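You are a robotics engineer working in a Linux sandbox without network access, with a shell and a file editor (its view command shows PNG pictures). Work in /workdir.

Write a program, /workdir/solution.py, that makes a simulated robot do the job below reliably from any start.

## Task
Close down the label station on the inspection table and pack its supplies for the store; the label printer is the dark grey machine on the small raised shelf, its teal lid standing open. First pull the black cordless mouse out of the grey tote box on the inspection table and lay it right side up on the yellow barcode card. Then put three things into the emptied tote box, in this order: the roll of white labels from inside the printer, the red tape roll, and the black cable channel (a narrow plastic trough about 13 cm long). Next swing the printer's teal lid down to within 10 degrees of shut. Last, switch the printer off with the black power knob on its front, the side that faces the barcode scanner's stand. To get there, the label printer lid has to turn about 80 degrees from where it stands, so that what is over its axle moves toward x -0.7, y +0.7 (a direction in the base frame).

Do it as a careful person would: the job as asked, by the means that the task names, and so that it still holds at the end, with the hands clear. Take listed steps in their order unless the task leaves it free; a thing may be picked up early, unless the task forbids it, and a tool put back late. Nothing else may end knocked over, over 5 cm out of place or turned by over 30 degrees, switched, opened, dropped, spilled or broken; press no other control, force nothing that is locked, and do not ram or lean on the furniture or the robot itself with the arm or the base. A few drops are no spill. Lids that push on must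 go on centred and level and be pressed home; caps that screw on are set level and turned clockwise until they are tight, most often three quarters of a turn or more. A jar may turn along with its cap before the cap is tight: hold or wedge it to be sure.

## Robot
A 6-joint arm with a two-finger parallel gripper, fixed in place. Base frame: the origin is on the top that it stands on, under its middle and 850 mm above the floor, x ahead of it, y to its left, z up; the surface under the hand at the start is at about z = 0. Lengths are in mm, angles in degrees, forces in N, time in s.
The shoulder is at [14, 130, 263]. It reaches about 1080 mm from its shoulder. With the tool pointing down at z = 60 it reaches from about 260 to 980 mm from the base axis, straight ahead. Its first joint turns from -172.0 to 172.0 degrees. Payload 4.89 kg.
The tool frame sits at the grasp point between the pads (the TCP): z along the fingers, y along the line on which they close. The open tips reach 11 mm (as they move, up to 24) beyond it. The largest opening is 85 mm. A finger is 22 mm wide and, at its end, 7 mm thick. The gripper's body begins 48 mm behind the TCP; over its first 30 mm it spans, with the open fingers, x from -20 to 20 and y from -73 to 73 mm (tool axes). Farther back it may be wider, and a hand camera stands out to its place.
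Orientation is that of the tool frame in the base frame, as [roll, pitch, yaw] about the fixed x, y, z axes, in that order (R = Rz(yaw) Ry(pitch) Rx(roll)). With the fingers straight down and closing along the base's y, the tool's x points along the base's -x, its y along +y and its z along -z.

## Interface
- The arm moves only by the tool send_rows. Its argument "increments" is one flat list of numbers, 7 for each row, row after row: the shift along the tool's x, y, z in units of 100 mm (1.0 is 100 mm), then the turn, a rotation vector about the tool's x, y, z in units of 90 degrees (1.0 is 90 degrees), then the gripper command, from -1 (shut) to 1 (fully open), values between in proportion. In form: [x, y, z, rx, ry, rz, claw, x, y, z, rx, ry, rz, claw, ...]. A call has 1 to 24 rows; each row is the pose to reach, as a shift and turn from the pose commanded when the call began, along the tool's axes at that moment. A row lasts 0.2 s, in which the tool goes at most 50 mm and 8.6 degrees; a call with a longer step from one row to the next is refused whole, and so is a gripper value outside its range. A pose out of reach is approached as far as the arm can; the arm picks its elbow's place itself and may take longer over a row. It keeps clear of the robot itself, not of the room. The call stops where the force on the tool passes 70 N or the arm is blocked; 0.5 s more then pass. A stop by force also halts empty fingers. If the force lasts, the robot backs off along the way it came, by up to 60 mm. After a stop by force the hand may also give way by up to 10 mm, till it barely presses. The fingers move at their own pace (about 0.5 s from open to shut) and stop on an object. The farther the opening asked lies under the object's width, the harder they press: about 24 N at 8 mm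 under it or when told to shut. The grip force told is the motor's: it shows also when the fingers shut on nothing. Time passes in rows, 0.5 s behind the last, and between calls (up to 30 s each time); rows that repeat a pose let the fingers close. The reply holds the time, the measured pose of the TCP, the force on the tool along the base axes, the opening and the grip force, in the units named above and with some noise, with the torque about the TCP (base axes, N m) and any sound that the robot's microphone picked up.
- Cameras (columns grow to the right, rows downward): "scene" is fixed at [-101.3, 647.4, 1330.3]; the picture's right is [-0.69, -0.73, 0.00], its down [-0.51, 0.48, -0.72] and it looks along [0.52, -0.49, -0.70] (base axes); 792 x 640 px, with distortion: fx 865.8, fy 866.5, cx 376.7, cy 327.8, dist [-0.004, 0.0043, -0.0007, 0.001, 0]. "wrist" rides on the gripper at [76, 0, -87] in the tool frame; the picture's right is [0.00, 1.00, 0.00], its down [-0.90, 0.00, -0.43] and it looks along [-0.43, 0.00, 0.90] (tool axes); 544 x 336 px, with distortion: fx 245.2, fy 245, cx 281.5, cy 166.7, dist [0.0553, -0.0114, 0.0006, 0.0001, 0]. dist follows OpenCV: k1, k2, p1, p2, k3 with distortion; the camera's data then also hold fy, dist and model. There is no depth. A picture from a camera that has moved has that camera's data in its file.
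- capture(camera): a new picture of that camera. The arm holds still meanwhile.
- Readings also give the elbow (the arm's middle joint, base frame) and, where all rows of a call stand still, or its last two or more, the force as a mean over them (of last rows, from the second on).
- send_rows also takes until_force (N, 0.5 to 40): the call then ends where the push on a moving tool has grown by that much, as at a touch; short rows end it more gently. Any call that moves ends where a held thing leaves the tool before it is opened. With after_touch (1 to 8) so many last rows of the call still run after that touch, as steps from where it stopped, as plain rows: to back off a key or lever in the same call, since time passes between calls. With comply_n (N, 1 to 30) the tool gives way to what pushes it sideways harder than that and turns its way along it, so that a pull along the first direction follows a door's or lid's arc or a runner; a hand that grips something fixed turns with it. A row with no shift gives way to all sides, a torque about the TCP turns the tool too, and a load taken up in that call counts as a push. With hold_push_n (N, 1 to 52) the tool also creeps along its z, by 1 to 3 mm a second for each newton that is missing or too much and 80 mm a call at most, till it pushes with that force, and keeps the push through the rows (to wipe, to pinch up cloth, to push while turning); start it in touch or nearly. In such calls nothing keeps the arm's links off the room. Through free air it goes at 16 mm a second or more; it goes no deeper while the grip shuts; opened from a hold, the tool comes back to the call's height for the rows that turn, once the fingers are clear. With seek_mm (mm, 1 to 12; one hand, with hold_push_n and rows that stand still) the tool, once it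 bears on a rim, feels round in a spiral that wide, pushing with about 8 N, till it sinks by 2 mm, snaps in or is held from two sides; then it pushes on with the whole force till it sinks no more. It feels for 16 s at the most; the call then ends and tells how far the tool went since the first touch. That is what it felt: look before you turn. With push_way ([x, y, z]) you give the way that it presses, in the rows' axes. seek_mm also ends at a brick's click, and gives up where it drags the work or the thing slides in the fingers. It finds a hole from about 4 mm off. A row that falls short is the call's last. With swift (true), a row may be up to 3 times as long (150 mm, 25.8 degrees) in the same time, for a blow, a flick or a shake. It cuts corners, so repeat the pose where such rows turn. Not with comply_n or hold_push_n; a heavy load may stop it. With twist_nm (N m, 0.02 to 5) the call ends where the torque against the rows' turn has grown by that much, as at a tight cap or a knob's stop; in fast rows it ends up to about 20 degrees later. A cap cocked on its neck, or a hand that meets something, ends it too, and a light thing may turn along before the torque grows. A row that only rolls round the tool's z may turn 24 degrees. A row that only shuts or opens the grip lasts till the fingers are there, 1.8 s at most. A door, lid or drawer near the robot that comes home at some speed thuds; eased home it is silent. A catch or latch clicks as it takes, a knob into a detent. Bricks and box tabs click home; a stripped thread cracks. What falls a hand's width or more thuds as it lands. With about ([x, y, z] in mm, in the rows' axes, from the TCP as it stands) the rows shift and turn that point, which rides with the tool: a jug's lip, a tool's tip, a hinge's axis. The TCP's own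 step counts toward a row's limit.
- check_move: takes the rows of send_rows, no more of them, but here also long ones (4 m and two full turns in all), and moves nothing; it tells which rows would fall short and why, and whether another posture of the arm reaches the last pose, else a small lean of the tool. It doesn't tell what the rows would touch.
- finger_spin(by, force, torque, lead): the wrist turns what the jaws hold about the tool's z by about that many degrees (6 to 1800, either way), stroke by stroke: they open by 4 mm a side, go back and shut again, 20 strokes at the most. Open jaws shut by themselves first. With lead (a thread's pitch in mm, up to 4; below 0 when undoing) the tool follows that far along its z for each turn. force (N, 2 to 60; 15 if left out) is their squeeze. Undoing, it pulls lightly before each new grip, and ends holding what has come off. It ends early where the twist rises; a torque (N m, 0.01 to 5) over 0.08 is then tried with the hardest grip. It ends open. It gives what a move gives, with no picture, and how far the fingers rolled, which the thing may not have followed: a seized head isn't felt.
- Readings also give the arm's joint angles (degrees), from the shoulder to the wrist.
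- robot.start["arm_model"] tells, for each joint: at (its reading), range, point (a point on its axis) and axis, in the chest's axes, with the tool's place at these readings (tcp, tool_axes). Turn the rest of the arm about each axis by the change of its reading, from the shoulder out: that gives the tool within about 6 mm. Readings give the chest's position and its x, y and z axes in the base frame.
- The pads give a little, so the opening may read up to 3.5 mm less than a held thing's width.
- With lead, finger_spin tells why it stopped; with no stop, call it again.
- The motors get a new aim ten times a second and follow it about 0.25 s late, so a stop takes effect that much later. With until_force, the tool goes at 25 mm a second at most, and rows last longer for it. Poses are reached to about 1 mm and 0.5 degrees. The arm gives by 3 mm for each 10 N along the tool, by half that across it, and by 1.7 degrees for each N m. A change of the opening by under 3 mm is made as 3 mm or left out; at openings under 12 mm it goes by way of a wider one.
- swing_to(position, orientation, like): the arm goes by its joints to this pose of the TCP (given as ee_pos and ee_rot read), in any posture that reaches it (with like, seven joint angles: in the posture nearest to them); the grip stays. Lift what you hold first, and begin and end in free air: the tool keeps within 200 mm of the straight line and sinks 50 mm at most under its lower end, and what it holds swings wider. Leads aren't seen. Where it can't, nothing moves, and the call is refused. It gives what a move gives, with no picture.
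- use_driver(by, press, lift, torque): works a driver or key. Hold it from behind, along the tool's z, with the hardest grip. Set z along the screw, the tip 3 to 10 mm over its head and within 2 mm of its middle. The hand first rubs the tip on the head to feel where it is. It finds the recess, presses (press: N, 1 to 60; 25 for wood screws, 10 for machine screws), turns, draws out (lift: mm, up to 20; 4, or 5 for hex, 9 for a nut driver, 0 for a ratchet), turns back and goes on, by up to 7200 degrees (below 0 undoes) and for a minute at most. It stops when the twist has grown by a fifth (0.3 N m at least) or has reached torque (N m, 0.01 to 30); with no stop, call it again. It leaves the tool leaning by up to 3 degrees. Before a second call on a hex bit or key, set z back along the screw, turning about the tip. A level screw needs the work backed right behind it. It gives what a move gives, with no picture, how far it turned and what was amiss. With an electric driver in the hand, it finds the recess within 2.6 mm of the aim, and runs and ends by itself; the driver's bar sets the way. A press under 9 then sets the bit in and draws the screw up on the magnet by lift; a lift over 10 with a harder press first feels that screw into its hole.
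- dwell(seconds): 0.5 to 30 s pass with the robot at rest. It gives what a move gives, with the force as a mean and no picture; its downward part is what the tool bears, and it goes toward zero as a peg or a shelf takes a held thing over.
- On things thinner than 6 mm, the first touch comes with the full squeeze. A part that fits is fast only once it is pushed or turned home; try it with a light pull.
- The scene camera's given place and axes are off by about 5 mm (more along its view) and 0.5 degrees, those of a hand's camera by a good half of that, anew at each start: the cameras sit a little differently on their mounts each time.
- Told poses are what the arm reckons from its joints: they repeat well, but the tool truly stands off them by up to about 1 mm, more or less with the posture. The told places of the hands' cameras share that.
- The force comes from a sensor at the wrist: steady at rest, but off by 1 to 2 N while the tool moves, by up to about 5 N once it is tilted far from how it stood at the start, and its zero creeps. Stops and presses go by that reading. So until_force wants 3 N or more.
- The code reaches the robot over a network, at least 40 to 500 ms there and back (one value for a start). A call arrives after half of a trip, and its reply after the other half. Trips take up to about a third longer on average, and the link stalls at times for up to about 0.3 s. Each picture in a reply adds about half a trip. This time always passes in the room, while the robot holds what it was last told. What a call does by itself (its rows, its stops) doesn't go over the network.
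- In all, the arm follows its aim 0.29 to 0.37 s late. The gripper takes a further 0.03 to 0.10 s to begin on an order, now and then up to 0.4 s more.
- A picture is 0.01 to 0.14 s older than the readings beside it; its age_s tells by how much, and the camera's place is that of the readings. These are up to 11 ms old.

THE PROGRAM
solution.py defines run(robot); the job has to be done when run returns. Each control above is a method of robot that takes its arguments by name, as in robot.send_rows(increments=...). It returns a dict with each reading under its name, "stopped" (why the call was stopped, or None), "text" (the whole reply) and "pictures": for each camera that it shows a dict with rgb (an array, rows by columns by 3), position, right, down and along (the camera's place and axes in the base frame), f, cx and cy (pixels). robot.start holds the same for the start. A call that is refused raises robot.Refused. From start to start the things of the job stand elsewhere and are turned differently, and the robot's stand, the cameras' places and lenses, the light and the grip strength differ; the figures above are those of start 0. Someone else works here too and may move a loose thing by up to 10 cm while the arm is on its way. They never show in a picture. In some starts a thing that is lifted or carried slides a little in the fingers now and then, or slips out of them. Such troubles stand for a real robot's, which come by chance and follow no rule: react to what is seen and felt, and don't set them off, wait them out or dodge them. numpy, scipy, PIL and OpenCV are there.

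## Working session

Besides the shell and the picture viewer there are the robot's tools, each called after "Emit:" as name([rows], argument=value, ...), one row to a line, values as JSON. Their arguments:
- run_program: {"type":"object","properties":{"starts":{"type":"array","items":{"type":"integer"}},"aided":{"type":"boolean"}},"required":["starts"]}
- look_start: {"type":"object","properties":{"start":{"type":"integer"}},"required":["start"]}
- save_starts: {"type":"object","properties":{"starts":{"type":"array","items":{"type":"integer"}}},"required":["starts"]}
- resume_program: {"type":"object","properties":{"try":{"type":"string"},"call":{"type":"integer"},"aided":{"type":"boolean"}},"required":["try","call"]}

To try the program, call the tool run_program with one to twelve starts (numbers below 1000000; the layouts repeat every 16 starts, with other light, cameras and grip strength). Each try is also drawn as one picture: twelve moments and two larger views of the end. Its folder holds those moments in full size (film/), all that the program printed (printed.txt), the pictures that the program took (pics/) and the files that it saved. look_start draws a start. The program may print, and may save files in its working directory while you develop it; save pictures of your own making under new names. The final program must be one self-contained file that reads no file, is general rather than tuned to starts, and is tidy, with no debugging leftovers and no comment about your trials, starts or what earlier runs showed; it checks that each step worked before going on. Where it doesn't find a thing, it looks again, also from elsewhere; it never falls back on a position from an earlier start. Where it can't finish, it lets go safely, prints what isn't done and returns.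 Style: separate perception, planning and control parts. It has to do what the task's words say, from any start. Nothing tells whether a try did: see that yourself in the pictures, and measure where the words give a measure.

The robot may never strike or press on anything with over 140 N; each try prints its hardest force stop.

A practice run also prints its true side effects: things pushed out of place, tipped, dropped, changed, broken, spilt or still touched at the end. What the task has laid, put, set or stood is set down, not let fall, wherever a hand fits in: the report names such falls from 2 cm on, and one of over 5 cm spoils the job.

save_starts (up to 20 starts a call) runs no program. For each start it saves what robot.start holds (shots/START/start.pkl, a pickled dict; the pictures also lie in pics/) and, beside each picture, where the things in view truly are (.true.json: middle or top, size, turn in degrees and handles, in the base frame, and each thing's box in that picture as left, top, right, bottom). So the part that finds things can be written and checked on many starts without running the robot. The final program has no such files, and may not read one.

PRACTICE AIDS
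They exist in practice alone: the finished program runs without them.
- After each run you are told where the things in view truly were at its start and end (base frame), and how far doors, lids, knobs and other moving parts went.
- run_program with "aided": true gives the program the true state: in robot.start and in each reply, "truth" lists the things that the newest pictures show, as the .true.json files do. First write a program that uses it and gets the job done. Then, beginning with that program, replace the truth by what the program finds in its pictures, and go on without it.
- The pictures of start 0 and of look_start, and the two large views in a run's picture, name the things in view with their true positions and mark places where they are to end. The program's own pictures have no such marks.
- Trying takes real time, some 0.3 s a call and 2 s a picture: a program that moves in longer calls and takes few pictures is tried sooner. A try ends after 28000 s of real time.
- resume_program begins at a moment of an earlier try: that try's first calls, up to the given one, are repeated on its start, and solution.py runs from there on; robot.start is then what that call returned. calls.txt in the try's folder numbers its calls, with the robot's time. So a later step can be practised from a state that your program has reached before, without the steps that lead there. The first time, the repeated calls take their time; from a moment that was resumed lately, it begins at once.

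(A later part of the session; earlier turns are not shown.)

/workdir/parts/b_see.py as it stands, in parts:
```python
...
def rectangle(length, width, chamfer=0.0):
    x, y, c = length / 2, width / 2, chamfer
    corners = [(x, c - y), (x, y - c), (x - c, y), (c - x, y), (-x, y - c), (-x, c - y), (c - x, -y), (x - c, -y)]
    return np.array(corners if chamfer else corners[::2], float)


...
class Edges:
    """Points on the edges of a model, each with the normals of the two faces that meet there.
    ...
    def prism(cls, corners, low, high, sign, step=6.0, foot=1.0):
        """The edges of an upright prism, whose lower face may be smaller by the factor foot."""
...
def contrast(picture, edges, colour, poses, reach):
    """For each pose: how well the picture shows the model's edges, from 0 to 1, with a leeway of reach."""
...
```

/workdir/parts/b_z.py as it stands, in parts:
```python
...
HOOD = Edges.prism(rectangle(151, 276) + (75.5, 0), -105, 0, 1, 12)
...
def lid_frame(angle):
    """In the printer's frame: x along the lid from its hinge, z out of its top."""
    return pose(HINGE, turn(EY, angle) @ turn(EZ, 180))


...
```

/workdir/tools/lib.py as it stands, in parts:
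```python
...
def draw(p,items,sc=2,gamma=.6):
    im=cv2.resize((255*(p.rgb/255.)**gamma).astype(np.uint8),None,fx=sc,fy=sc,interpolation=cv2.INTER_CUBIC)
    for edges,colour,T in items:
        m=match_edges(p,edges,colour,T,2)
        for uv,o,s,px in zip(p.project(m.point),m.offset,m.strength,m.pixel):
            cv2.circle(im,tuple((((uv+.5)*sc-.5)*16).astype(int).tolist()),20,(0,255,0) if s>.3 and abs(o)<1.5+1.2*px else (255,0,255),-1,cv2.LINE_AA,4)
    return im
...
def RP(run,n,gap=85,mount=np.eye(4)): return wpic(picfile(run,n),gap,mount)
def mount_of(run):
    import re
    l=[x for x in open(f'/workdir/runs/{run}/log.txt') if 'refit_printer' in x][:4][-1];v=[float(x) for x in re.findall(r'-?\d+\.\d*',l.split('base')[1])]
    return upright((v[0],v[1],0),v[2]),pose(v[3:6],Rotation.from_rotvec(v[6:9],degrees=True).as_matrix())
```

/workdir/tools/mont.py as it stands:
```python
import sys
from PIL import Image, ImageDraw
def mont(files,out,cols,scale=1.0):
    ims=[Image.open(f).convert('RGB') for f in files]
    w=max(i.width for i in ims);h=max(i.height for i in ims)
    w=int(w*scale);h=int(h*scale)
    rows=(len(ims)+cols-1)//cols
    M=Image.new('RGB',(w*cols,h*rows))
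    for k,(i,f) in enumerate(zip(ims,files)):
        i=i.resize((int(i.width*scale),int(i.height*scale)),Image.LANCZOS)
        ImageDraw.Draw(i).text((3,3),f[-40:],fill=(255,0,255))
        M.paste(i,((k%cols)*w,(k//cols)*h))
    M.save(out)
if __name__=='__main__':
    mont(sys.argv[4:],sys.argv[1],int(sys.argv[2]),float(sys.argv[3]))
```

```bash
cd /workdir && cat tools/lib.py tools/pics.py; cat /tmp/ov.py; grep -n "find_lid_angle\|until_force': 15\|until_force': 25" runs/020_start60/log.txt | cut -c1-200; ls runs/020_start60 runs/020_start60/pics | head -60
```

```text
import sys,glob,json,os;sys.path.insert(0,'/workdir/tools')
import dev,numpy as np,cv2
for f in sorted(glob.glob('/workdir/parts/[a-z]_*.py')): exec(compile(open(f).read(),f,'exec'),globals())
def Sof(s):
    R,o=dev.station(s);return pose(o,R)
def tool_of(d):
    # tool pose from told wrist camera
    R=Rotation.from_matrix(np.column_stack([d['right'],d['down'],d['along']])).as_matrix()
    a=np.radians(25.5);C=pose((76,0,-87),np.column_stack([EY,[-np.cos(a),0,-np.sin(a)],[-np.sin(a),0,np.cos(a)]]))
    return pose(d['position'],R)@inverse(C)
def wpic(path,gap=85,mount=np.eye(4)):
    d=dev.loadpic(path);b=moved_balls(tool_of(d),np.vstack([body_balls(gap),finger_balls(gap)]));p=Picture(d,Camera.told_pose(d)@mount,b);p.rgb=d['rgb'];p.path=path;return p
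def draw(p,items,sc=2,gamma=.6):
    im=cv2.resize((255*(p.rgb/255.)**gamma).astype(np.uint8),None,fx=sc,fy=sc,interpolation=cv2.INTER_CUBIC)
    for edges,colour,T in items:
        m=match_edges(p,edges,colour,T,2)
        for uv,o,s,px in zip(p.project(m.point),m.offset,m.strength,m.pixel):
            cv2.circle(im,tuple((((uv+.5)*sc-.5)*16).astype(int).tolist()),20,(0,255,0) if s>.3 and abs(o)<1.5+1.2*px else (255,0,255),-1,cv2.LINE_AA,4)
    return im
def bundle(model,x0,sx,groups,colour='light',iters=(8,5,3,2,2,2),sm=(2.5,.3),sp=(.5,.05),fixed=None):
    """groups: list of (pictures, true pose); returns x, per group (pose error, mount)"""
    x=np.array(x0,float);n=len(x);G=len(groups);tot=np.zeros(n+9*G);T=[g[1].copy() for g in groups]
    spread=np.r_[sx,np.tile([sp[0],sp[0],np.radians(sp[1])]+[sm[0]]*3+[np.radians(sm[1])]*3,G)]
    for reach in iters:
        E=model(x);dE=[(model(x+1e-4*np.eye(n)[i]).point-E.point)/1e-4 for i in range(n)];J=[];r=[];W=[];PX=[]
        for g,(ps,_) in enumerate(groups):
            for p in ps:
                pts,ac,act=(v[0] for v in E.seen_from(p.eye,T[g][None]));sh=act&p.shows(pts);m=match_edges(p,E,colour,T[g],reach)
                j=np.zeros((sh.sum(),n+9*G))
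                for i in range(n): j[:,i]=np.sum(dE[i][sh]@T[g][:3,:3].T*m.across,axis=1)
                o=n+9*g;j[:,o:o+3]=np.c_[m.across[:,:2],np.cross(m.point-T[g][:3,3],m.across)[:,2]]
                j[:,o+3:o+9]=-np.c_[m.across@p.pose[:3,:3],np.cross(m.point-p.eye,m.across)@p.pose[:3,:3]]
                J.append(j);r.append(m.offset);W.append(m.strength);PX.append(m.pixel)
        J,r,W,PX=map(np.concatenate,(J,r,W,PX));st=np.zeros(len(tot))
        for _ in range(6):
            w=W/PX**2/(1+((r-J@st)/np.maximum(PX,reach/4))**2);H=(J.T*w)@J+np.diag(spread**-2.);st=np.linalg.solve(H,(J.T*w)@r-tot/spread**2)
        tot+=st;x+=st[:n]
        for g,(ps,_) in enumerate(groups):
            s=st[n+9*g:n+9*g+9];T[g]=shifted(swung(T[g][:3,3],EZ,np.degrees(s[2]))@T[g],(s[0],s[1],0));c=pose(s[3:6],Rotation.from_rotvec(s[6:]).as_matrix())
            for p in ps: p.pose=p.pose@c
    print('median px',np.median(abs(r/PX)).round(2),'x',x.round(1).tolist(),'sd',np.sqrt(np.diag(np.linalg.inv(H))[:n]).round(1).tolist())
    out=tot[n:].reshape(G,9).copy();out[:,[2,6,7,8]]=np.degrees(out[:,[2,6,7,8]]);return x,out,T
np.set_printoptions(suppress=True,linewidth=200,legacy='1.25')
def spic(s,path=None,start=None):
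    st=start or dev.load_start(s);d=st['pictures']['scene'];kin=Kinematics(st);q=np.delete(st['joint angles'],2)
    c,r=kin.arm_balls(q);b=moved_balls(kin.forward(q)[0],body_balls(85));p=Picture(d,Camera.told_pose(d),np.vstack([np.c_[c[0],r],b]));p.rgb=d['rgb'];return p
def tpose(s,name):
    S=Sof(s)
    if name=='cable channel' and s%16==0: return S@upright((138,-123,0),-14)
    for c in('scene','wrist'):
        for t in json.load(open(f'/workdir/shots/{s%16}/pics/000_{c}.true.json'))['things']:
            if t['name']==name:
                p=np.array(t.get('centre',t.get('top')),float)
                if name=='tape roll' and np.linalg.norm(place(inverse(S),p)[:2]-(356,-470))<20: continue
                p[2]=4 if name=='cordless mouse' else 0
                return upright(p,t['yaw']+90*(name=='cordless mouse'))
def err(T,U,period=180):
    e=inverse(U)@T;return f'({e[0,3]:.1f},{e[1,3]:.1f},{wrap(yaw_of(e),period) if period else 0:.1f})'

def picfile(run,n):
    calls=[int(l.split()[0]) for l in open(f'/workdir/runs/{run}/calls.txt') if 'capture' in l and l.split()[0].isdigit()]
    files=[f for f in sorted(glob.glob(f'/workdir/runs/{run}/pics/*.png')) if '/000_' not in f]
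    return files[len(files)-len(calls)+calls.index(n)]
def RP(run,n,gap=85,mount=np.eye(4)): return wpic(picfile(run,n),gap,mount)
def mount_of(run):
    import re
    l=[x for x in open(f'/workdir/runs/{run}/log.txt') if 'refit_printer' in x][:4][-1];v=[float(x) for x in re.findall(r'-?\d+\.\d*',l.split('base')[1])]
    return upright((v[0],v[1],0),v[2]),pose(v[3:6],Rotation.from_rotvec(v[6:9],degrees=True).as_matrix())
import sys;sys.path.insert(0,'/workdir/tools')
from lib import picfile
from mont import mont
mont([picfile(sys.argv[1],int(n)) for n in sys.argv[4:]],'/workdir/view/a.png',int(sys.argv[2]),float(sys.argv[3]))
import cv2,numpy as np,sys
sys.path.insert(0,'/workdir/tools')
from lib import *
def overlay(p,S,boxes,sc=1.7):
    im=cv2.resize(p.rgb,None,fx=sc,fy=sc,interpolation=cv2.INTER_CUBIC)
    for b in boxes:
        f,half,r=block(S,*b)
        for ax in range(3):
            for s1 in(-1,1):
                for s2 in (-1,1):
                    n=int(half[ax]/2.5)+2;P=np.zeros((n,3));P[:,ax]=np.linspace(-1,1,n);P[:,(ax+1)%3]=s1;P[:,(ax+2)%3]=s2;P=place(f,P*half)
                    for uv in p.project(P[P@p.pose[:3,2]-p.eye@p.pose[:3,2]>20]): cv2.circle(im,tuple((((uv+.5)*sc-.5)*8).astype(int).tolist()),6,(255,0,0),-1,cv2.LINE_AA,3)
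    cv2.putText(im,str(place(inverse(S),p.eye).round()),(5,im.shape[0]-8),0,.6,(0,0,255),2)
    return im[...,::-1]
if __name__=='__main__':
    S,m=mount_of('013_start45')
    boxes=eval(sys.argv[1])
    ps=[RP('013_start45',79,85,m),RP('013_start45',71,85,m),RP('017_start45',71+49,85,m),RP('017_start45',71+14,85,m)]
    ims=[overlay(p,S,boxes) for p in ps];cv2.imwrite('/workdir/view/b.png',np.vstack([np.hstack(ims[:2]),np.hstack(ims[2:])]))
69:[37] _send t=108 n=23 {'until_force': 15} (-57.8,-0.1,408.6|-1,t62) err=0.4 F=[-1.0, -0.8, 0.4] gap=81.9   0.0s
168:[103] find_lid_angle (np.int64(85), np.float64(0.9532124522404792)) 0.0s
173:[108] _send t=364 n=24 {'until_force': 25} (-88.7,-4.9,509.1|-70,t56) err=0.8 F=[-0.5, -2.1, 1.6] gap=19.9   0.0s
174:[109] _send t=367 n=9 {'until_force': 25} (-112.4,-3.5,460.6|-68,t63) err=0.9 F=[-0.4, -0.9, 1.5] gap=19.9   0.0s
179:[113] find_lid_angle (np.int64(26), np.float64(0.5753652321604582)) 0.0s
182:[116] _send t=386 n=24 {'until_force': 15} (-53.1,-72.9,421.6|180,t19) err=2.6 F=[-0.5, -0.6, 4.2] gap=0.0  ['heard: click'] 0.0s
183:[117] _send t=388 n=4 {'until_force': 15} (-53.4,-73.1,421.7|180,t19) err=12.7 F=[-0.4, -0.5, 1.7] gap=0.0 stopped in row 4: the force on the tool changed by as much as was asked; th  0.0s
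187:[120] find_lid_angle (np.int64(7), np.float64(0.4252705142924471)) 0.0s
189:[122] _send t=404 n=24 {'until_force': 15} (-53.7,-72.8,421.5|180,t19) err=8.0 F=[-0.3, -0.1, 0.9] gap=0.0 stopped in row 24: the force on the tool changed by as much as was asked; t  0.0s
193:[125] find_lid_angle (np.int64(6), np.float64(0.4828060306185348)) 0.0s
195:[127] _send t=420 n=24 {'until_force': 15} (-53.9,-73.6,421.3|-180,t19) err=8.1 F=[-0.3, -0.4, 14.1] gap=0.0   0.0s
196:[128] _send t=421 n=4 {'until_force': 15} (-53.9,-73.6,421.4|180,t19) err=12.4 F=[0.1, -0.9, 2.1] gap=0.0 stopped in row 3: the force on the tool changed by as much as was asked; th  0.0s
200:[131] find_lid_angle (np.int64(6), np.float64(0.488594594288344)) 0.0s
202:[133] _send t=437 n=24 {'until_force': 15} (-53.5,-73.2,421.2|180,t19) err=8.0 F=[-1.1, -0.1, 14.2] gap=0.0   0.0s
203:[134] _send t=438 n=4 {'until_force': 15} (-53.9,-73.4,421.4|-180,t19) err=12.4 F=[0.1, -1.0, 2.2] gap=0.0 stopped in row 3: the force on the tool changed by as much as was asked; th  0.0s
207:[137] find_lid_angle (np.int64(6), np.float64(0.4322702544926539)) 0.0s
209:[139] _send t=454 n=24 {'until_force': 15} (-53.4,-73.0,421.2|180,t19) err=8.0 F=[-1.5, -0.6, 14.9] gap=0.0   0.0s
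210:[140] _send t=456 n=4 {'until_force': 15} (-54.0,-73.1,421.4|180,t19) err=12.4 F=[0.0, -1.1, 2.5] gap=0.0 stopped in row 3: the force on the tool changed by as much as was asked; th  0.0s
runs/020_start60:
calls.txt
film
film.png
log.txt
pics
printed.txt
solution.py

runs/020_start60/pics:
000_scene.json
000_scene.png
000_wrist.json
000_wrist.png
003_wrist.json
003_wrist.png
005_wrist.json
005_wrist.png
008_wrist.json
008_wrist.png
012_wrist.json
012_wrist.png
015_wrist.json
015_wrist.png
018_wrist.json
018_wrist.png
022_wrist.json
022_wrist.png
032_wrist.json
032_wrist.png
036_wrist.json
036_wrist.png
046_wrist.json
046_wrist.png
053_wrist.json
053_wrist.png
066_wrist.json
066_wrist.png
069_wrist.json
069_wrist.png
073_wrist.json
073_wrist.png
082_wrist.json
082_wrist.png
086_wrist.json
086_wrist.png
097_wrist.json
097_wrist.png
105_wrist.json
105_wrist.png
110_wrist.json
110_wrist.png
114_wrist.json
114_wrist.png
124_wrist.json
124_wrist.png
132_wrist.json
132_wrist.png
135_wrist.json
135_wrist.png
```

```bash
cd /workdir && for d in runs/020_start*; do echo $d $(grep find_lid_angle $d/log.txt | sed 's/np.int64//g; s/np.float64//g; s/find_lid_angle//' | awk '{printf "%s%s ", $2, substr($3,1,5)}') ; grep "until_force': 15" $d/log.txt | tail -1 | cut -c1-170; done
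```

```text
runs/020_start48
[35] _send t=116 n=23 {'until_force': 15} (-57.8,-0.0,408.6|-0,t62) err=0.5 F=[-1.5, 0.0, -1.4] gap=82.2   0.0s
runs/020_start50 ((85),(0.53 ((27),(0.76 ((4),(0.40
[137] _send t=444 n=4 {'until_force': 15} (-54.0,-73.3,421.3|180,t19) err=12.3 F=[2.8, -1.3, 2.2] gap=0.0 stopped in row 4: the force on the tool changed by as much as wa
runs/020_start51 ((85),(0.90 ((26),(0.58 ((4),(0.44
[169] _send t=561 n=4 {'until_force': 15} (-53.6,-73.3,421.1|180,t19) err=12.1 F=[0.6, -0.6, 0.9] gap=0.0 stopped in row 4: the force on the tool changed by as much as wa
runs/020_start52 ((85),(1.0) ((26),(0.94 ((1),(0.69
[114] _send t=387 n=4 {'until_force': 15} (-53.1,-74.1,420.4|180,t19) err=11.4 F=[-0.1, -0.3, 1.8] gap=0.0 stopped in row 4: the force on the tool changed by as much as w
runs/020_start53 ((86),(0.98 ((26),(0.82 ((2),(0.62
[147] _send t=486 n=4 {'until_force': 15} (-53.4,-73.4,420.1|180,t19) err=11.1 F=[1.1, 0.3, 1.9] gap=0.0 stopped in row 4: the force on the tool changed by as much as was
runs/020_start54 ((86),(0.83 ((27),(0.55 ((3),(0.55
[154] _send t=457 n=3 {'until_force': 15} (-54.0,-74.1,421.1|180,t19) err=12.1 F=[-0.4, 0.5, 1.3] gap=0.0 stopped in row 3: the force on the tool changed by as much as wa
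runs/020_start57 ((85),(0.55 ((27),(0.82 ((2),(0.53
[122] _send t=372 n=4 {'until_force': 15} (-53.5,-73.5,420.9|180,t19) err=11.9 F=[0.8, -0.5, 2.1] gap=0.0 stopped in row 4: the force on the tool changed by as much as wa
runs/020_start58
[47] _send t=149 n=23 {'until_force': 15} (-58.3,-0.0,408.9|-1,t62) err=0.3 F=[0.7, -0.2, 0.5] gap=81.9   0.0s
runs/020_start59 ((85),(1.0) ((26),(0.71 ((3),(0.56
[173] _send t=564 n=4 {'until_force': 15} (-54.1,-73.3,421.4|180,t19) err=12.4 F=[-1.0, -0.3, 1.9] gap=0.0 stopped in row 4: the force on the tool changed by as much as w
runs/020_start60 ((85),(0.95 ((26),(0.57 ((7),(0.42 ((6),(0.48 ((6),(0.48 ((6),(0.43
[140] _send t=456 n=4 {'until_force': 15} (-54.0,-73.1,421.4|180,t19) err=12.4 F=[0.0, -1.1, 2.5] gap=0.0 stopped in row 3: the force on the tool changed by as much as wa
runs/020_start62 ((86),(0.99 ((26),(0.67 ((3),(0.53
[121] _send t=390 n=4 {'until_force': 15} (-53.4,-73.3,420.8|180,t19) err=11.8 F=[2.0, 0.6, 2.6] gap=0.0 stopped in row 4: the force on the tool changed by as much as was
runs/020_start63 ((85),(1.0) ((25),(0.52 ((3),(0.48
[121] _send t=415 n=4 {'until_force': 15} (-54.0,-73.7,421.0|-180,t19) err=12.0 F=[1.2, -0.1, 1.7] gap=0.0 stopped in row 4: the force on the tool changed by as much as w
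```

```bash
cd /workdir && cat > /tmp/l.py <<'E'
import sys;sys.path.insert(0,'/workdir/tools')
from lib import *
ims=[]
for run,n in (('020_start60',120),('020_start52',117)):
    S,m=mount_of(run)
    n=[int(l.split(']')[0][1:]) for l in open(f'/workdir/runs/{run}/log.txt') if 'find_lid_angle' in l][2]
    p=RP(run,n,0,m)
    angles=np.arange(-4,14)
    sc=contrast(p,HOOD,'teal',np.array([S@lid_frame(a) for a in angles]),5)
    print(run,dict(zip(angles.tolist(),sc.round(2).tolist())))
    a=draw(p,[(HOOD,'teal',S@lid_frame(0))],1.6)
    t=cv2.resize((p.maps['teal']*255).astype(np.uint8),a.shape[1::-1])
    ims.append(np.hstack([a,np.dstack([t]*3)]))
cv2.imwrite('/workdir/view/a.png',np.vstack(ims)[...,::-1])
E
python3 /tmp/l.py
```

```text
020_start60 {-4: 0.07, -3: 0.1, -2: 0.16, -1: 0.28, 0: 0.25, 1: 0.24, 2: -0.07, 3: -0.15, 4: -0.14, 5: 0.36, 6: 0.43, 7: 0.38, 8: 0.4, 9: 0.38, 10: 0.32, 11: 0.27, 12: 0.23, 13: 0.24}
020_start52 {-4: 0.18, -3: 0.26, -2: 0.27, -1: 0.44, 0: 0.69, 1: 0.7, 2: 0.6, 3: 0.51, 4: 0.45, 5: 0.38, 6: 0.37, 7: 0.34, 8: 0.28, 9: 0.24, 10: 0.17, 11: 0.22, 12: 0.2, 13: 0.15}
```

View /workdir/view/a.png

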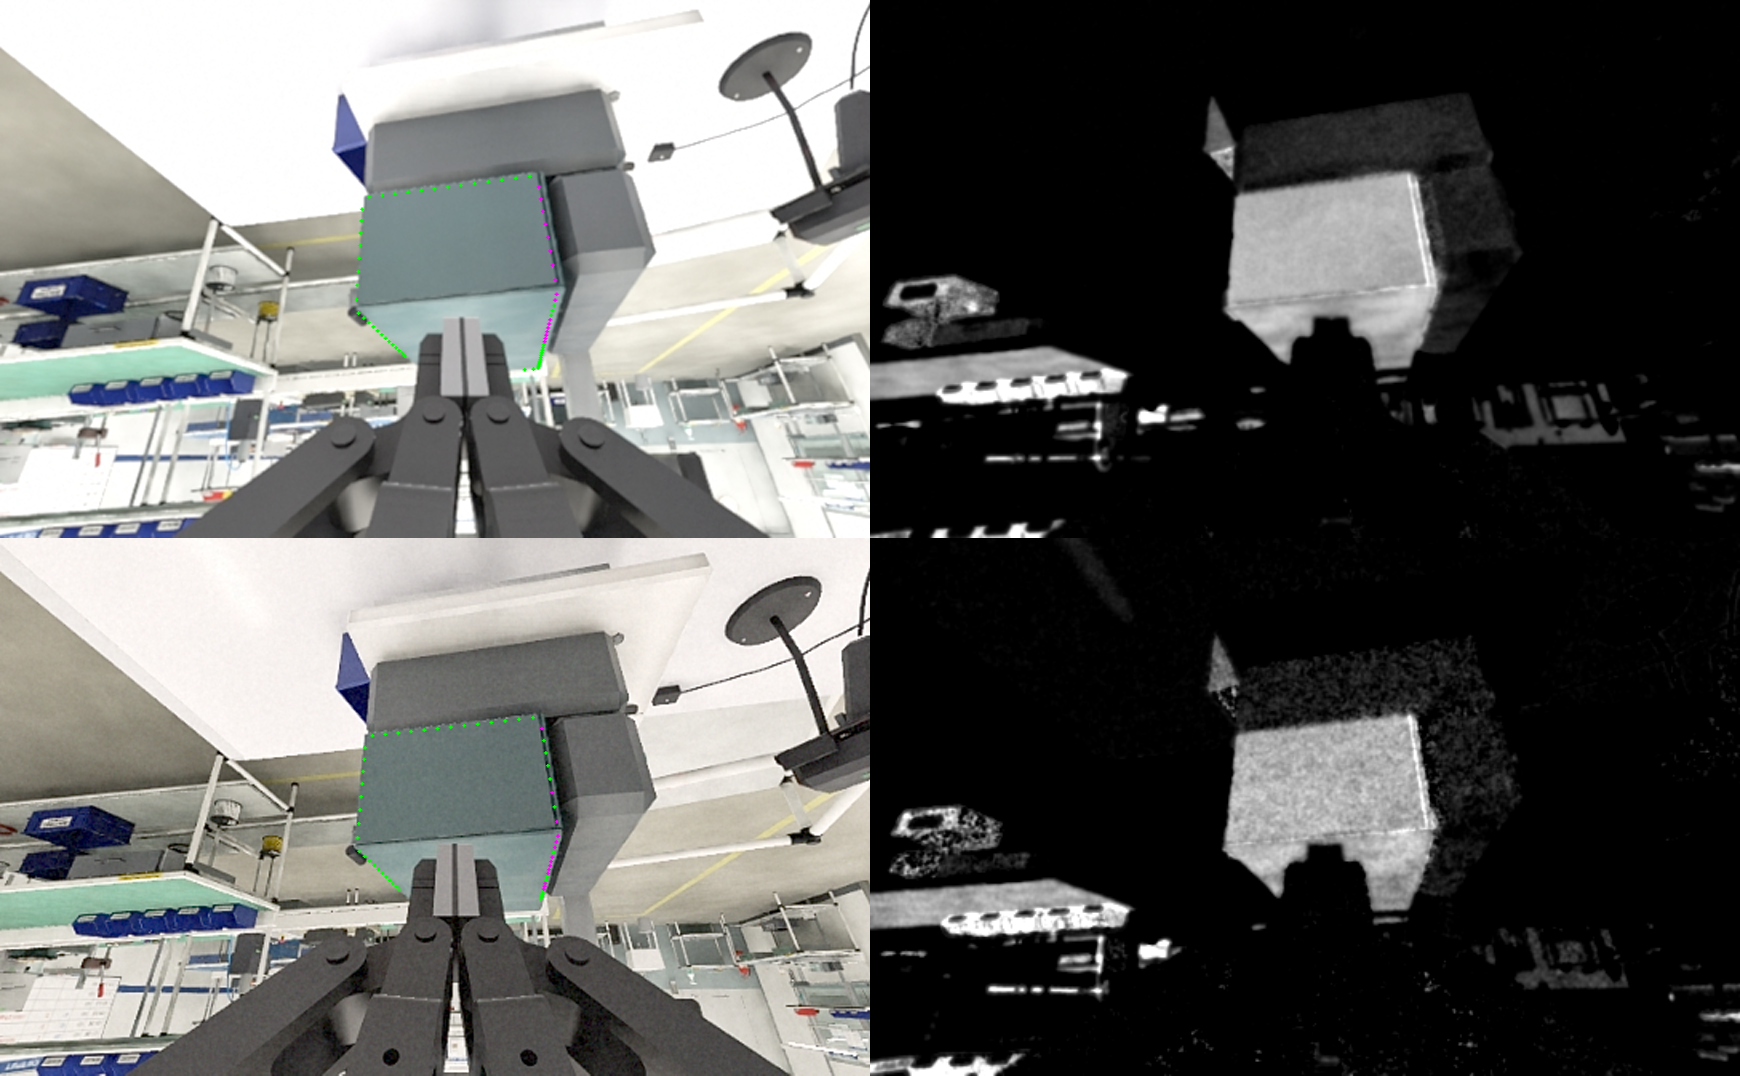

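```bash
cd /workdir && cat > /tmp/l.py <<'E'
import sys;sys.path.insert(0,'/workdir/tools')
from lib import *
data=[]
for d in sorted(glob.glob('/workdir/runs/020_*'))+sorted(glob.glob('/workdir/runs/013_*')):
    run=os.path.basename(d)
    ls=[l for l in open(d+'/log.txt') if 'find_lid_angle' in l]
    if len(ls)<3: continue
    S,m=mount_of(run)
    ns=[int(l.split(']')[0][1:]) for l in ls][:3]
    data.append((run,S,[RP(run,n,g,m) for n,g in zip(ns,(38,32,0))]))
import pickle
def hood(x0,x1,w,lo,hi): return Edges.prism(rectangle(x1-x0, 2*w) + ((x0+x1)/2, 0), lo, hi, 1, 12)
angles=np.arange(-6,100)
def ev(H,reach=5):
    out=[]
    for run,S,ps in data:
        r=[]
        for p in ps:
            sc=contrast(p,H,'teal',np.array([S@lid_frame(a) for a in angles]),reach)
            r+= [angles[np.argmax(ndimage.uniform_filter1d(sc,3))],sc.max()]
        out.append(r)
    return np.array(out)
for x1 in (151,154,157,160):
  for lo in (-105,-108):
    for hi in (0,2):
        o=ev(hood(0,x1,138,lo,hi));print(x1,lo,hi,'mean',o.mean(0).round(2),'min',o.min(0).round(2),'max',o.max(0)[::2])
E
python3 /tmp/l.py
```

```text
151 -105 0 mean [85.25  0.89 26.25  0.69  3.33  0.52] min [85.    0.53 25.    0.51  1.    0.41] max [86. 27.  7.]
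151 -105 2 mean [85.17  0.89 26.    0.69  3.08  0.53] min [85.    0.53 25.    0.52  1.    0.43] max [86. 27.  6.]
151 -108 0 mean [85.75  0.9  27.42  0.77  3.67  0.63] min [85.    0.55 27.    0.54  1.    0.51] max [86. 28.  7.]
151 -108 2 mean [85.5   0.9  27.17  0.77  3.25  0.64] min [85.    0.55 26.    0.56  1.    0.51] max [86. 28.  6.]
154 -105 0 mean [84.5   0.9  25.17  0.84  0.58  0.75] min [84.    0.57 22.    0.62 -1.    0.62] max [85. 26.  2.]
154 -105 2 mean [84.42  0.9  24.75  0.84  0.33  0.74] min [84.    0.58 22.    0.6  -1.    0.63] max [85. 26.  2.]
154 -108 0 mean [85.25  0.89 25.92  0.87  0.92  0.79] min [84.    0.57 22.    0.62  0.    0.67] max [86. 27.  2.]
154 -108 2 mean [84.83  0.89 25.33  0.86  1.5   0.77] min [84.    0.58 22.    0.58 -1.    0.67] max [86. 27.  6.]
157 -105 0 mean [84.5   0.89 24.08  0.88 -0.83  0.85] min [83.    0.57 21.    0.69 -2.    0.74] max [85. 26.  0.]
157 -105 2 mean [84.    0.89 23.75  0.87 -1.17  0.84] min [83.    0.57 21.    0.67 -2.    0.75] max [85. 26. -1.]
157 -108 0 mean [85.08  0.89 25.42  0.89 -0.58  0.85] min [84.    0.55 22.    0.68 -2.    0.75] max [86. 27.  1.]
157 -108 2 mean [85.    0.89 25.08  0.87 -0.92  0.85] min [84.    0.57 22.    0.66 -2.    0.76] max [86. 27.  0.]
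160 -105 0 mean [83.83  0.88 23.83  0.85 -1.83  0.87] min [82.    0.56 21.    0.71 -3.    0.78] max [85. 26. -1.]
160 -105 2 mean [83.5   0.88 23.33  0.85 -2.08  0.87] min [81.    0.56 21.    0.69 -3.    0.78] max [84. 25. -1.]
160 -108 0 mean [84.08  0.87 24.58  0.85 -1.58  0.87] min [82.    0.55 22.    0.69 -3.    0.77] max [85. 26. -1.]
160 -108 2 mean [84.    0.87 24.17  0.84 -1.92  0.87] min [82.    0.55 22.    0.64 -3.    0.77] max [85. 26. -1.]
```

```bash
cd /workdir && cat tools/ed.py; sed -n '/^\[3[5-9]\]/,/^\[56\]/p' runs/020_start58/log.txt | cut -c1-220; python3 tools/pics.py 020_start58 2 1.5 38 48
```

```text
def sub(f,a,b):
    f='/workdir/parts/'+{'a':'a_geom','b':'b_see','z':'b_z','c':'c_kin','d':'d_plan','e':'e_arm','f':'f_task'}[f]+'.py' if len(f)==1 else f
    s=open(f).read(); assert s.count(a)==1,(f,s.count(a),a); open(f,'w').write(s.replace(a,b))
def cut(f,a,b,new):
    f='/workdir/parts/'+{'a':'a_geom','b':'b_see','z':'b_z','c':'c_kin','d':'d_plan','e':'e_arm','f':'f_task'}[f]+'.py' if len(f)==1 else f
    s=open(f).read(); assert s.count(a)==1,(f,s.count(a),a); i=s.index(a); j=s.index(b,i) if b else len(s); open(f,'w').write(s[:i]+new+s[j:])
[35] _send t=100 n=24  (-139.5,-156.6,432.1|-39,t59) err=0.7 F=[0.9, 0.1, 0.8] gap=81.9   0.0s
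[36] _send t=103 n=11  (-200.2,-89.5,480.1|-1,t68) err=0.6 F=[1.2, -0.2, 0.7] gap=81.9   0.0s
[37] _send t=112 n=23 {'until_force': 15} (-58.3,-0.6,408.7|1,t62) err=0.7 F=[0.6, 0.1, 0.5] gap=81.9   0.0s
[38] picture wrist eye (-99.4,-6.5,519.7|-86,t36) 0.0s
[38] search roll (-0.6,-0.2,285.5|0,t0)0.42/1.0 (20.5,80.1,285.5|83,t0)0.17/0.9 (-20.8,-5.7,285.5|94,t0)0.15/1.0 0.2s
[38] way_to_roll ['(-47.3,-4.4,378.6|2,t45)', '(-22.2,-2.6,367.4|-1,t32)', '(-16.2,-1.7,351.9|2,t29)'] 2.2s
[39] _send t=120 n=21 {'until_force': 10} (-15.6,-1.8,351.3|2,t29) err=0.9 F=[-0.1, 0.1, 0.5] gap=81.9   0.0s
[40] _send t=122 n=3  (-16.0,-1.8,352.0|2,t29) err=0.8 F=[0.0, 0.0, 0.2] gap=60.9   0.0s
[41] _send t=128 n=24  (-63.8,-4.3,422.4|-1,t61) err=0.9 F=[0.5, -0.1, -1.8] gap=60.9   0.0s
[42] _send t=131 n=24  (-84.5,-20.0,468.8|-0,t62) err=135.5 F=[0.9, -0.2, 0.6] gap=0.0 stopped in row 10: the held thing left the tool; the commanded pose is now   0.0s
[43] _send t=135 n=16  (-199.8,-89.6,480.3|-0,t68) err=0.5 F=[1.4, 0.2, 0.3] gap=0.0   0.0s
[44] _send t=137 n=3  (-199.8,-89.6,480.3|-0,t68) err=0.0 F=[1.6, 0.1, 0.4] gap=72.1   0.0s
[45] _send t=138 n=3  (-199.8,-89.6,480.2|-0,t68) err=0.1 F=[1.5, 0.0, 0.1] gap=81.9   0.0s
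[46] _send t=140 n=3  (-199.9,-90.5,479.5|1,t67) err=0.7 F=[1.9, 0.2, 0.3] gap=81.9   0.0s
[47] _send t=149 n=23 {'until_force': 15} (-58.3,-0.0,408.9|-1,t62) err=0.3 F=[0.7, -0.2, 0.5] gap=81.9   0.0s
[48] picture wrist eye (-99.7,-6.4,519.9|-87,t36) 0.0s
[48] search roll (31.1,83.1,285.5|74,t0)0.25/0.9 (63.1,56.9,285.5|90,t0)0.23/1.0 (-13.4,-44.0,285.5|172,t0)0.17/0.8 0.1s
[49] _send t=156 n=24  (-167.4,-69.9,476.7|0,t66) err=0.5 F=[1.7, -0.6, 0.4] gap=81.9   0.0s
[50] _send t=158 n=5  (-199.9,-90.2,480.9|0,t67) err=0.9 F=[1.8, -0.3, 0.3] gap=81.9   0.0s
[51] _send t=162 n=17  (-297.0,-136.7,199.7|-77,t42) err=1.7 F=[0.6, -0.1, 0.5] gap=81.9   0.0s
[52] picture wrist eye (-336.7,-226.8,266.4|-167,t47) 0.0s
[52] sightings label roll (-153.6,-170.0,0.0|-1,t0)0.17/0.8 (-250.6,-241.1,4.0|13,t0)0.19/0.5 (-228.8,-237.4,4.0|2,t0)0.12/0.5 1.6s
[53] picture scene eye (-679.3,-183.5,1159.2|-93,t36) 0.0s
[53] sightings label roll (49.4,-841.2,0.0|70,t0)0.30/1.0 (-116.8,-411.6,0.0|144,t0)0.24/0.8 (-42.0,-563.6,0.0|126,t0)0.24/0.7 6.6s
[54] _send t=178 n=24  (-65.9,-331.6,242.0|-168,t30) err=0.9 F=[0.1, -0.1, 0.3] gap=81.9   0.0s
[55] _send t=183 n=24  (94.1,-263.0,218.8|63,t20) err=1.1 F=[0.2, -0.2, 0.3] gap=81.9   0.0s
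[56] _send t=185 n=6  (119.0,-256.4,217.6|42,t22) err=0.9 F=[0.2, -0.4, 0.3] gap=81.9   0.0s
```

View /workdir/view/a.png

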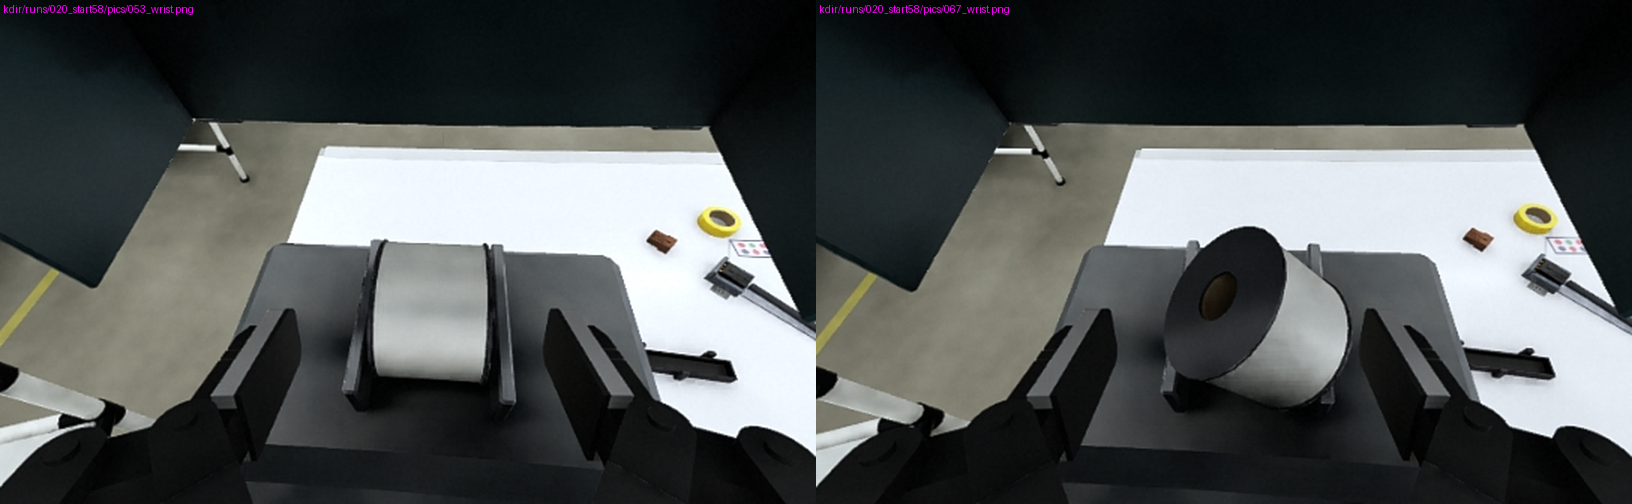

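```bash
cd /workdir && grep -H "left the tool" runs/0*/log.txt | cut -c1-150; echo; sed -n '/^\[9[5-9]\]/,/^\[135\]/p' runs/020_start48/log.txt | grep -v "n=24  \|picture" | cut -c1-200
```

```text
runs/006_start32/log.txt:[23] _send t=60 n=8  (-259.7,-288.5,63.7|90,t10) err=2.3 F=[-1.3, 0.1, 4.7] gap=0.0 stopped in row 8: the held thing left the
runs/006_start32/log.txt:[24] _send t=61 n=7  (-253.0,-303.0,129.6|87,t15) err=102.4 F=[-0.6, -0.2, -0.5] gap=0.0 stopped in row 2: the held thing lef
runs/013_start39/log.txt:[76] _send t=256 n=22 {'until_force': 8} (-342.3,-294.0,130.6|-150,t10) err=91.1 F=[-0.8, -0.1, -0.8] gap=0.0 stopped in row 
runs/020_start51/log.txt:[21] _send t=60 n=8  (-262.0,-286.1,162.3|90,t10) err=0.7 F=[-0.1, 0.2, -0.3] gap=10.8 stopped in row 8: the held thing left 
runs/020_start53/log.txt:[109] _send t=355 n=24  (-51.2,-270.9,271.4|-51,t16) err=115.9 F=[0.0, -0.5, 0.5] gap=0.0 stopped in row 20: the held thing l
runs/020_start58/log.txt:[42] _send t=131 n=24  (-84.5,-20.0,468.8|-0,t62) err=135.5 F=[0.9, -0.2, 0.6] gap=0.0 stopped in row 10: the held thing left
runs/020_start59/log.txt:[42] _send t=118 n=24  (-54.7,-2.2,394.0|2,t54) err=30.7 F=[-1.3, -0.8, 1.3] gap=0.0 stopped in row 16: the held thing left t
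runs/020_start59/log.txt:[66] _send t=209 n=22  (-224.1,-253.4,271.5|-128,t15) err=84.9 F=[-0.3, 1.2, -0.7] gap=50.6 stopped in row 7: the held thing 
runs/020_start59/log.txt:[94] _send t=311 n=22  (-230.4,-251.2,280.4|-122,t17) err=95.7 F=[-0.9, 0.9, -0.7] gap=0.0 stopped in row 5: the held thing l
runs/020_start62/log.txt:[21] _send t=56 n=8  (-259.3,-283.3,132.3|-90,t10) err=30.4 F=[-0.2, -0.7, 0.0] gap=0.0 stopped in row 6: the held thing left

[95] _send t=338 n=16  (251.3,-247.3,223.4|82,t21) err=2.4 F=[-0.3, -0.7, -1.2] gap=80.3   0.0s
[96] sightings cable channel (138.9,-121.2,0.0|166,t0)1.00/1.0 (25.8,-26.4,0.0|9,t0)0.58/0.5 (49.3,-22.5,0.0|10,t0)0.57/0.4 0.2s
[96] plan_pick cable channel tilt -10 cost 10.9 (161.3,-128.2,27.3|-14,t11) False 0.7s
[97] _send t=342 n=3  (251.4,-247.3,223.5|82,t21) err=0.1 F=[-0.5, -0.6, -1.2] gap=49.3   0.0s
[97] plan_pick cable channel tilt -10 cost 10.9 (161.3,-128.2,27.3|-14,t11) False 0.8s
[99] _send t=353 n=17  (161.5,-128.3,162.5|-14,t11) err=0.3 F=[0.3, 0.1, -0.3] gap=49.3   0.0s
[100] still_there tote box True q=(1.0, np.float64(0.08), array([1.9, 1.3])) 0.0s
[100] sightings cable channel (141.0,-121.7,0.0|166,t0)0.93/1.0 (-34.8,-25.6,0.0|164,t0)0.48/0.6 (17.1,-29.0,0.0|10,t0)0.50/0.5 0.1s
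[100] clutter 56 0.0s
[100] plan_pick cable channel tilt -10 cost 9.3 (163.4,-128.5,27.3|-14,t11) False 0.7s
[101] _send t=356 n=3  (163.5,-128.7,162.0|-13,t11) err=0.3 F=[0.1, 0.4, 0.0] gap=49.3   0.0s
[102] _send t=363 n=24 {'until_force': 8} (164.1,-127.7,34.1|-14,t11) err=6.9 F=[-0.1, 0.3, 1.2] gap=49.6 stopped in row 24: the force on the tool changed by as much as was asked; t  0.0s
[103] _send t=367 n=14  (163.7,-127.9,161.9|-14,t11) err=0.7 F=[0.2, -0.2, -0.2] gap=49.3   0.0s
[103] plan_pick cable channel tilt -10 cost 9.3 (163.4,-128.5,27.3|-14,t11) False 0.7s
[104] _send t=369 n=3  (163.2,-128.9,161.8|-13,t11) err=0.7 F=[0.5, -0.2, -0.6] gap=49.3   0.0s
[105] still_there tote box True q=(1.0, np.float64(0.08), array([3.1, 0.9])) 0.0s
[105] sightings cable channel (191.3,-89.9,0.0|166,t0)0.91/0.9 (223.0,-97.6,0.0|166,t0)0.53/0.7 (49.6,-23.7,0.0|10,t0)0.63/0.5 0.1s
[107] _send t=380 n=16  (196.2,-128.1,221.3|102,t21) err=0.4 F=[-0.4, -0.5, -0.4] gap=49.3   0.0s
[108] sightings cable channel (189.7,-90.2,0.0|166,t0)1.00/1.0 (50.7,-23.5,0.0|10,t0)0.96/0.4 (29.2,-27.0,0.0|9,t0)0.97/0.4 0.1s
[108] plan_pick None 0.0s
[108] clutter 30 0.0s
[109] _send t=383 n=3  (196.3,-128.1,221.4|102,t21) err=0.1 F=[-0.5, -0.5, -0.5] gap=0.0   0.0s
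[110] _send t=386 n=4  (200.7,-128.8,147.8|106,t24) err=0.3 F=[-0.2, -0.9, -1.0] gap=0.0   0.0s
[111] _send t=391 n=18 {'until_force': 8} (189.9,-90.8,56.6|106,t24) err=0.9 F=[-0.4, -0.1, -0.5] gap=0.0   0.0s
[112] _send t=395 n=21 {'until_force': 4} (189.7,-89.7,35.8|106,t24) err=17.4 F=[-0.4, -0.7, 0.6] gap=0.0 stopped in row 14: the force on the tool changed by as much as was asked; t  0.0s
[113] _send t=398 n=7 {'hold_push_n': 5, 'push_way': [-0.40514158677986256, -0.00478700064233914, 0.9142414228672563]} (190.4,-119.1,33.7|106,t24) err=2.3 F=[1.2, 0.4, 4.7] gap=0.0   0.0s
[114] _send t=402 n=15  (201.0,-159.3,145.3|106,t24) err=2.8 F=[-0.6, -0.4, -1.2] gap=0.0   0.0s
[114] slide_out cable channel True 1.0s
[115] _send t=404 n=5  (195.2,-157.4,221.2|102,t21) err=0.6 F=[0.2, -0.6, -1.3] gap=0.0   0.0s
[116] sightings cable channel (189.7,-117.3,0.0|166,t0)1.00/1.0 (52.1,-23.3,0.0|10,t0)1.00/0.4 (29.2,-27.2,0.0|10,t0)0.90/0.4 0.1s
[116] plan_pick cable channel tilt 0 cost 12.1 (209.5,-124.5,26.5|166,t8) False 2.2s
[117] _send t=409 n=3  (195.2,-157.4,221.2|102,t21) err=0.0 F=[0.4, -0.6, -1.4] gap=49.3   0.0s
[117] plan_pick cable channel tilt 0 cost 12.1 (209.5,-124.5,26.5|166,t8) False 2.1s
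[118] _send t=415 n=14  (209.3,-123.9,161.7|166,t8) err=0.7 F=[0.3, -0.3, -0.6] gap=49.3   0.0s
[119] still_there tote box True q=(0.0, np.float64(0.0), array([0., 0.])) 0.0s
[119] sightings cable channel (189.3,-117.3,0.0|166,t0)0.93/1.0 (132.0,-103.4,0.0|166,t0)0.40/0.7 (166.4,-111.7,0.0|166,t0)0.38/0.9 0.1s
[119] clutter 0 0.0s
[119] plan_pick cable channel tilt 0 cost 11.6 (209.1,-124.5,26.5|166,t8) False 2.1s
[120] _send t=419 n=3  (208.9,-125.1,161.4|166,t8) err=0.6 F=[0.2, -0.1, -0.5] gap=49.3   0.0s
[121] _send t=426 n=24 {'until_force': 8} (209.4,-124.3,26.3|167,t8) err=0.4 F=[0.1, -0.4, -0.2] gap=49.3   0.0s
[122] _send t=428 n=3  (209.4,-124.2,26.6|167,t8) err=0.3 F=[0.2, -0.2, -0.1] gap=27.3   0.0s
[123] _send t=430 n=8  (208.8,-124.0,59.6|166,t8) err=0.9 F=[0.1, -0.2, -1.2] gap=27.3   0.0s
[124] _send t=433 n=8  (209.2,-124.6,162.1|166,t8) err=0.6 F=[0.4, -0.3, -0.9] gap=27.3   0.0s
[127] _send t=448 n=1  (-328.7,-268.9,194.5|-121,t0) err=0.5 F=[-0.1, -0.1, -0.8] gap=27.3   0.0s
[128] still_there tote box True q=(0.99, np.float64(0.41), array([0.5, 1. ])) 0.0s
[129] _send t=454 n=22 {'until_force': 8} (-328.8,-269.4,74.1|-121,t0) err=0.7 F=[0.6, -0.2, 0.1] gap=27.3   0.0s
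[130] _send t=458 n=23 {'until_force': 5} (-328.3,-269.1,51.5|-121,t0) err=19.7 F=[-0.1, -0.6, -0.4] gap=26.4 stopped in row 15: the force on the tool changed by as much as was asked; t  0.0s
[131] _send t=460 n=3  (-328.2,-269.0,51.3|-121,t0) err=0.2 F=[0.3, -0.3, 0.0] gap=38.4   0.0s
[132] _send t=463 n=10  (-329.4,-268.8,100.5|-121,t0) err=0.4 F=[0.2, 0.2, -0.6] gap=38.4   0.0s
[133] _send t=466 n=6  (-328.7,-268.5,194.8|-121,t0) err=0.5 F=[-0.3, 0.2, -1.0] gap=38.4   0.0s
[133] set_down True 1.7s
[134] _send t=468 n=6  (-228.7,-259.2,311.3|-138,t21) err=0.7 F=[-0.7, 0.8, 0.1] gap=38.4   0.0s
```

```bash
cd /workdir && sed -n '/^\[134\]/,/^\[142\]/p' runs/020_start48/log.txt | grep -v "_send" | cut -c1-200; grep -n "sightings label roll\|sightings red" runs/020_start48/log.txt | cut -c1-150; python3 tools/pics.py 020_start48 2 1.5 128 135 137
```

```text
[135] picture wrist eye (-259.8,-282.9,420.1|132,t4) 0.0s
[135] sightings tote box (-259.7,-283.5,0.0|-0,t0)0.99/0.9 (-252.9,-278.1,0.0|176,t0)0.87/0.9 (-262.0,-276.8,0.0|3,t0)0.86/0.9 1.3s
[135] sightings cable channel (-359.6,-267.6,23.0|28,t0)0.51/0.8 (-366.9,-328.1,4.0|63,t0)0.77/0.5 (-378.8,-347.5,4.0|63,t0)0.75/0.5 0.4s
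[137] picture wrist eye (-339.1,-287.5,365.8|131,t4) 0.0s
[137] sightings cable channel (-305.0,-231.4,4.0|60,t0)0.67/0.7 (-316.7,-245.9,4.0|81,t0)0.68/0.6 (-380.4,-353.9,4.0|55,t0)0.70/0.5 0.4s
[139] picture wrist eye (-377.6,-158.8,317.4|69,t23) 0.0s
[139] sightings cable channel (-193.5,-791.4,0.0|41,t0)0.42/0.7 (-216.2,-816.5,0.0|48,t0)0.41/0.7 (-215.5,-816.2,0.0|49,t0)0.40/0.7 0.2s
[140] picture scene eye (-1094.4,28.5,1239.6|-106,t48) 0.1s
[140] sightings cable channel (-134.8,-755.0,0.0|34,t0)0.32/1.0 (-98.9,-729.9,0.0|33,t0)0.17/1.0 (-167.0,-776.2,0.0|39,t0)0.16/0.8 0.3s
[142] picture wrist eye (149.8,-231.1,329.2|-8,t4) 0.0s
6:[0] sightings red tape roll  0.1s
26:[11] sightings red tape roll (-42.5,-382.3,0.0|0,t0)1.00/0.8 (-58.6,-433.7,0.0|-68,t0)0.17/0.4 (10.0,-383.8,0.0|76,t0)0.13/0.5 0.1s
90:[51] sightings label roll (-194.6,-283.8,4.0|-0,t0)1.00/1.0 (-194.7,-283.0,4.0|3,t0)1.00/1.0 (-207.7,-408.5,0.0|102,t0)0.26/0.7 0.6s
102:[58] sightings red tape roll (-44.3,-379.4,0.0|-0,t0)1.00/1.0 (-44.3,-379.4,0.0|5,t0)1.00/1.0 (-44.3,-379.4,0.0|-2,t0)1.00/1.0 0.0s
123:[68] sightings red tape roll (-44.2,-379.5,0.0|1,t0)1.00/1.0 (-44.3,-379.4,0.0|-2,t0)1.00/1.0 0.0s
138:[74] sightings red tape roll (-43.9,-379.5,0.0|-3,t0)1.00/1.0 (-44.0,-379.5,0.0|41,t0)1.00/1.0 (-43.9,-379.5,0.0|-7,t0)1.00/1.0 0.0s
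159:[88] sightings red tape roll (-346.1,-293.2,4.0|6,t0)1.00/1.0 (-346.1,-293.2,4.0|29,t0)1.00/1.0 (-346.1,-293.2,4.0|-16,t0)1.00/1.0 0.1s
```

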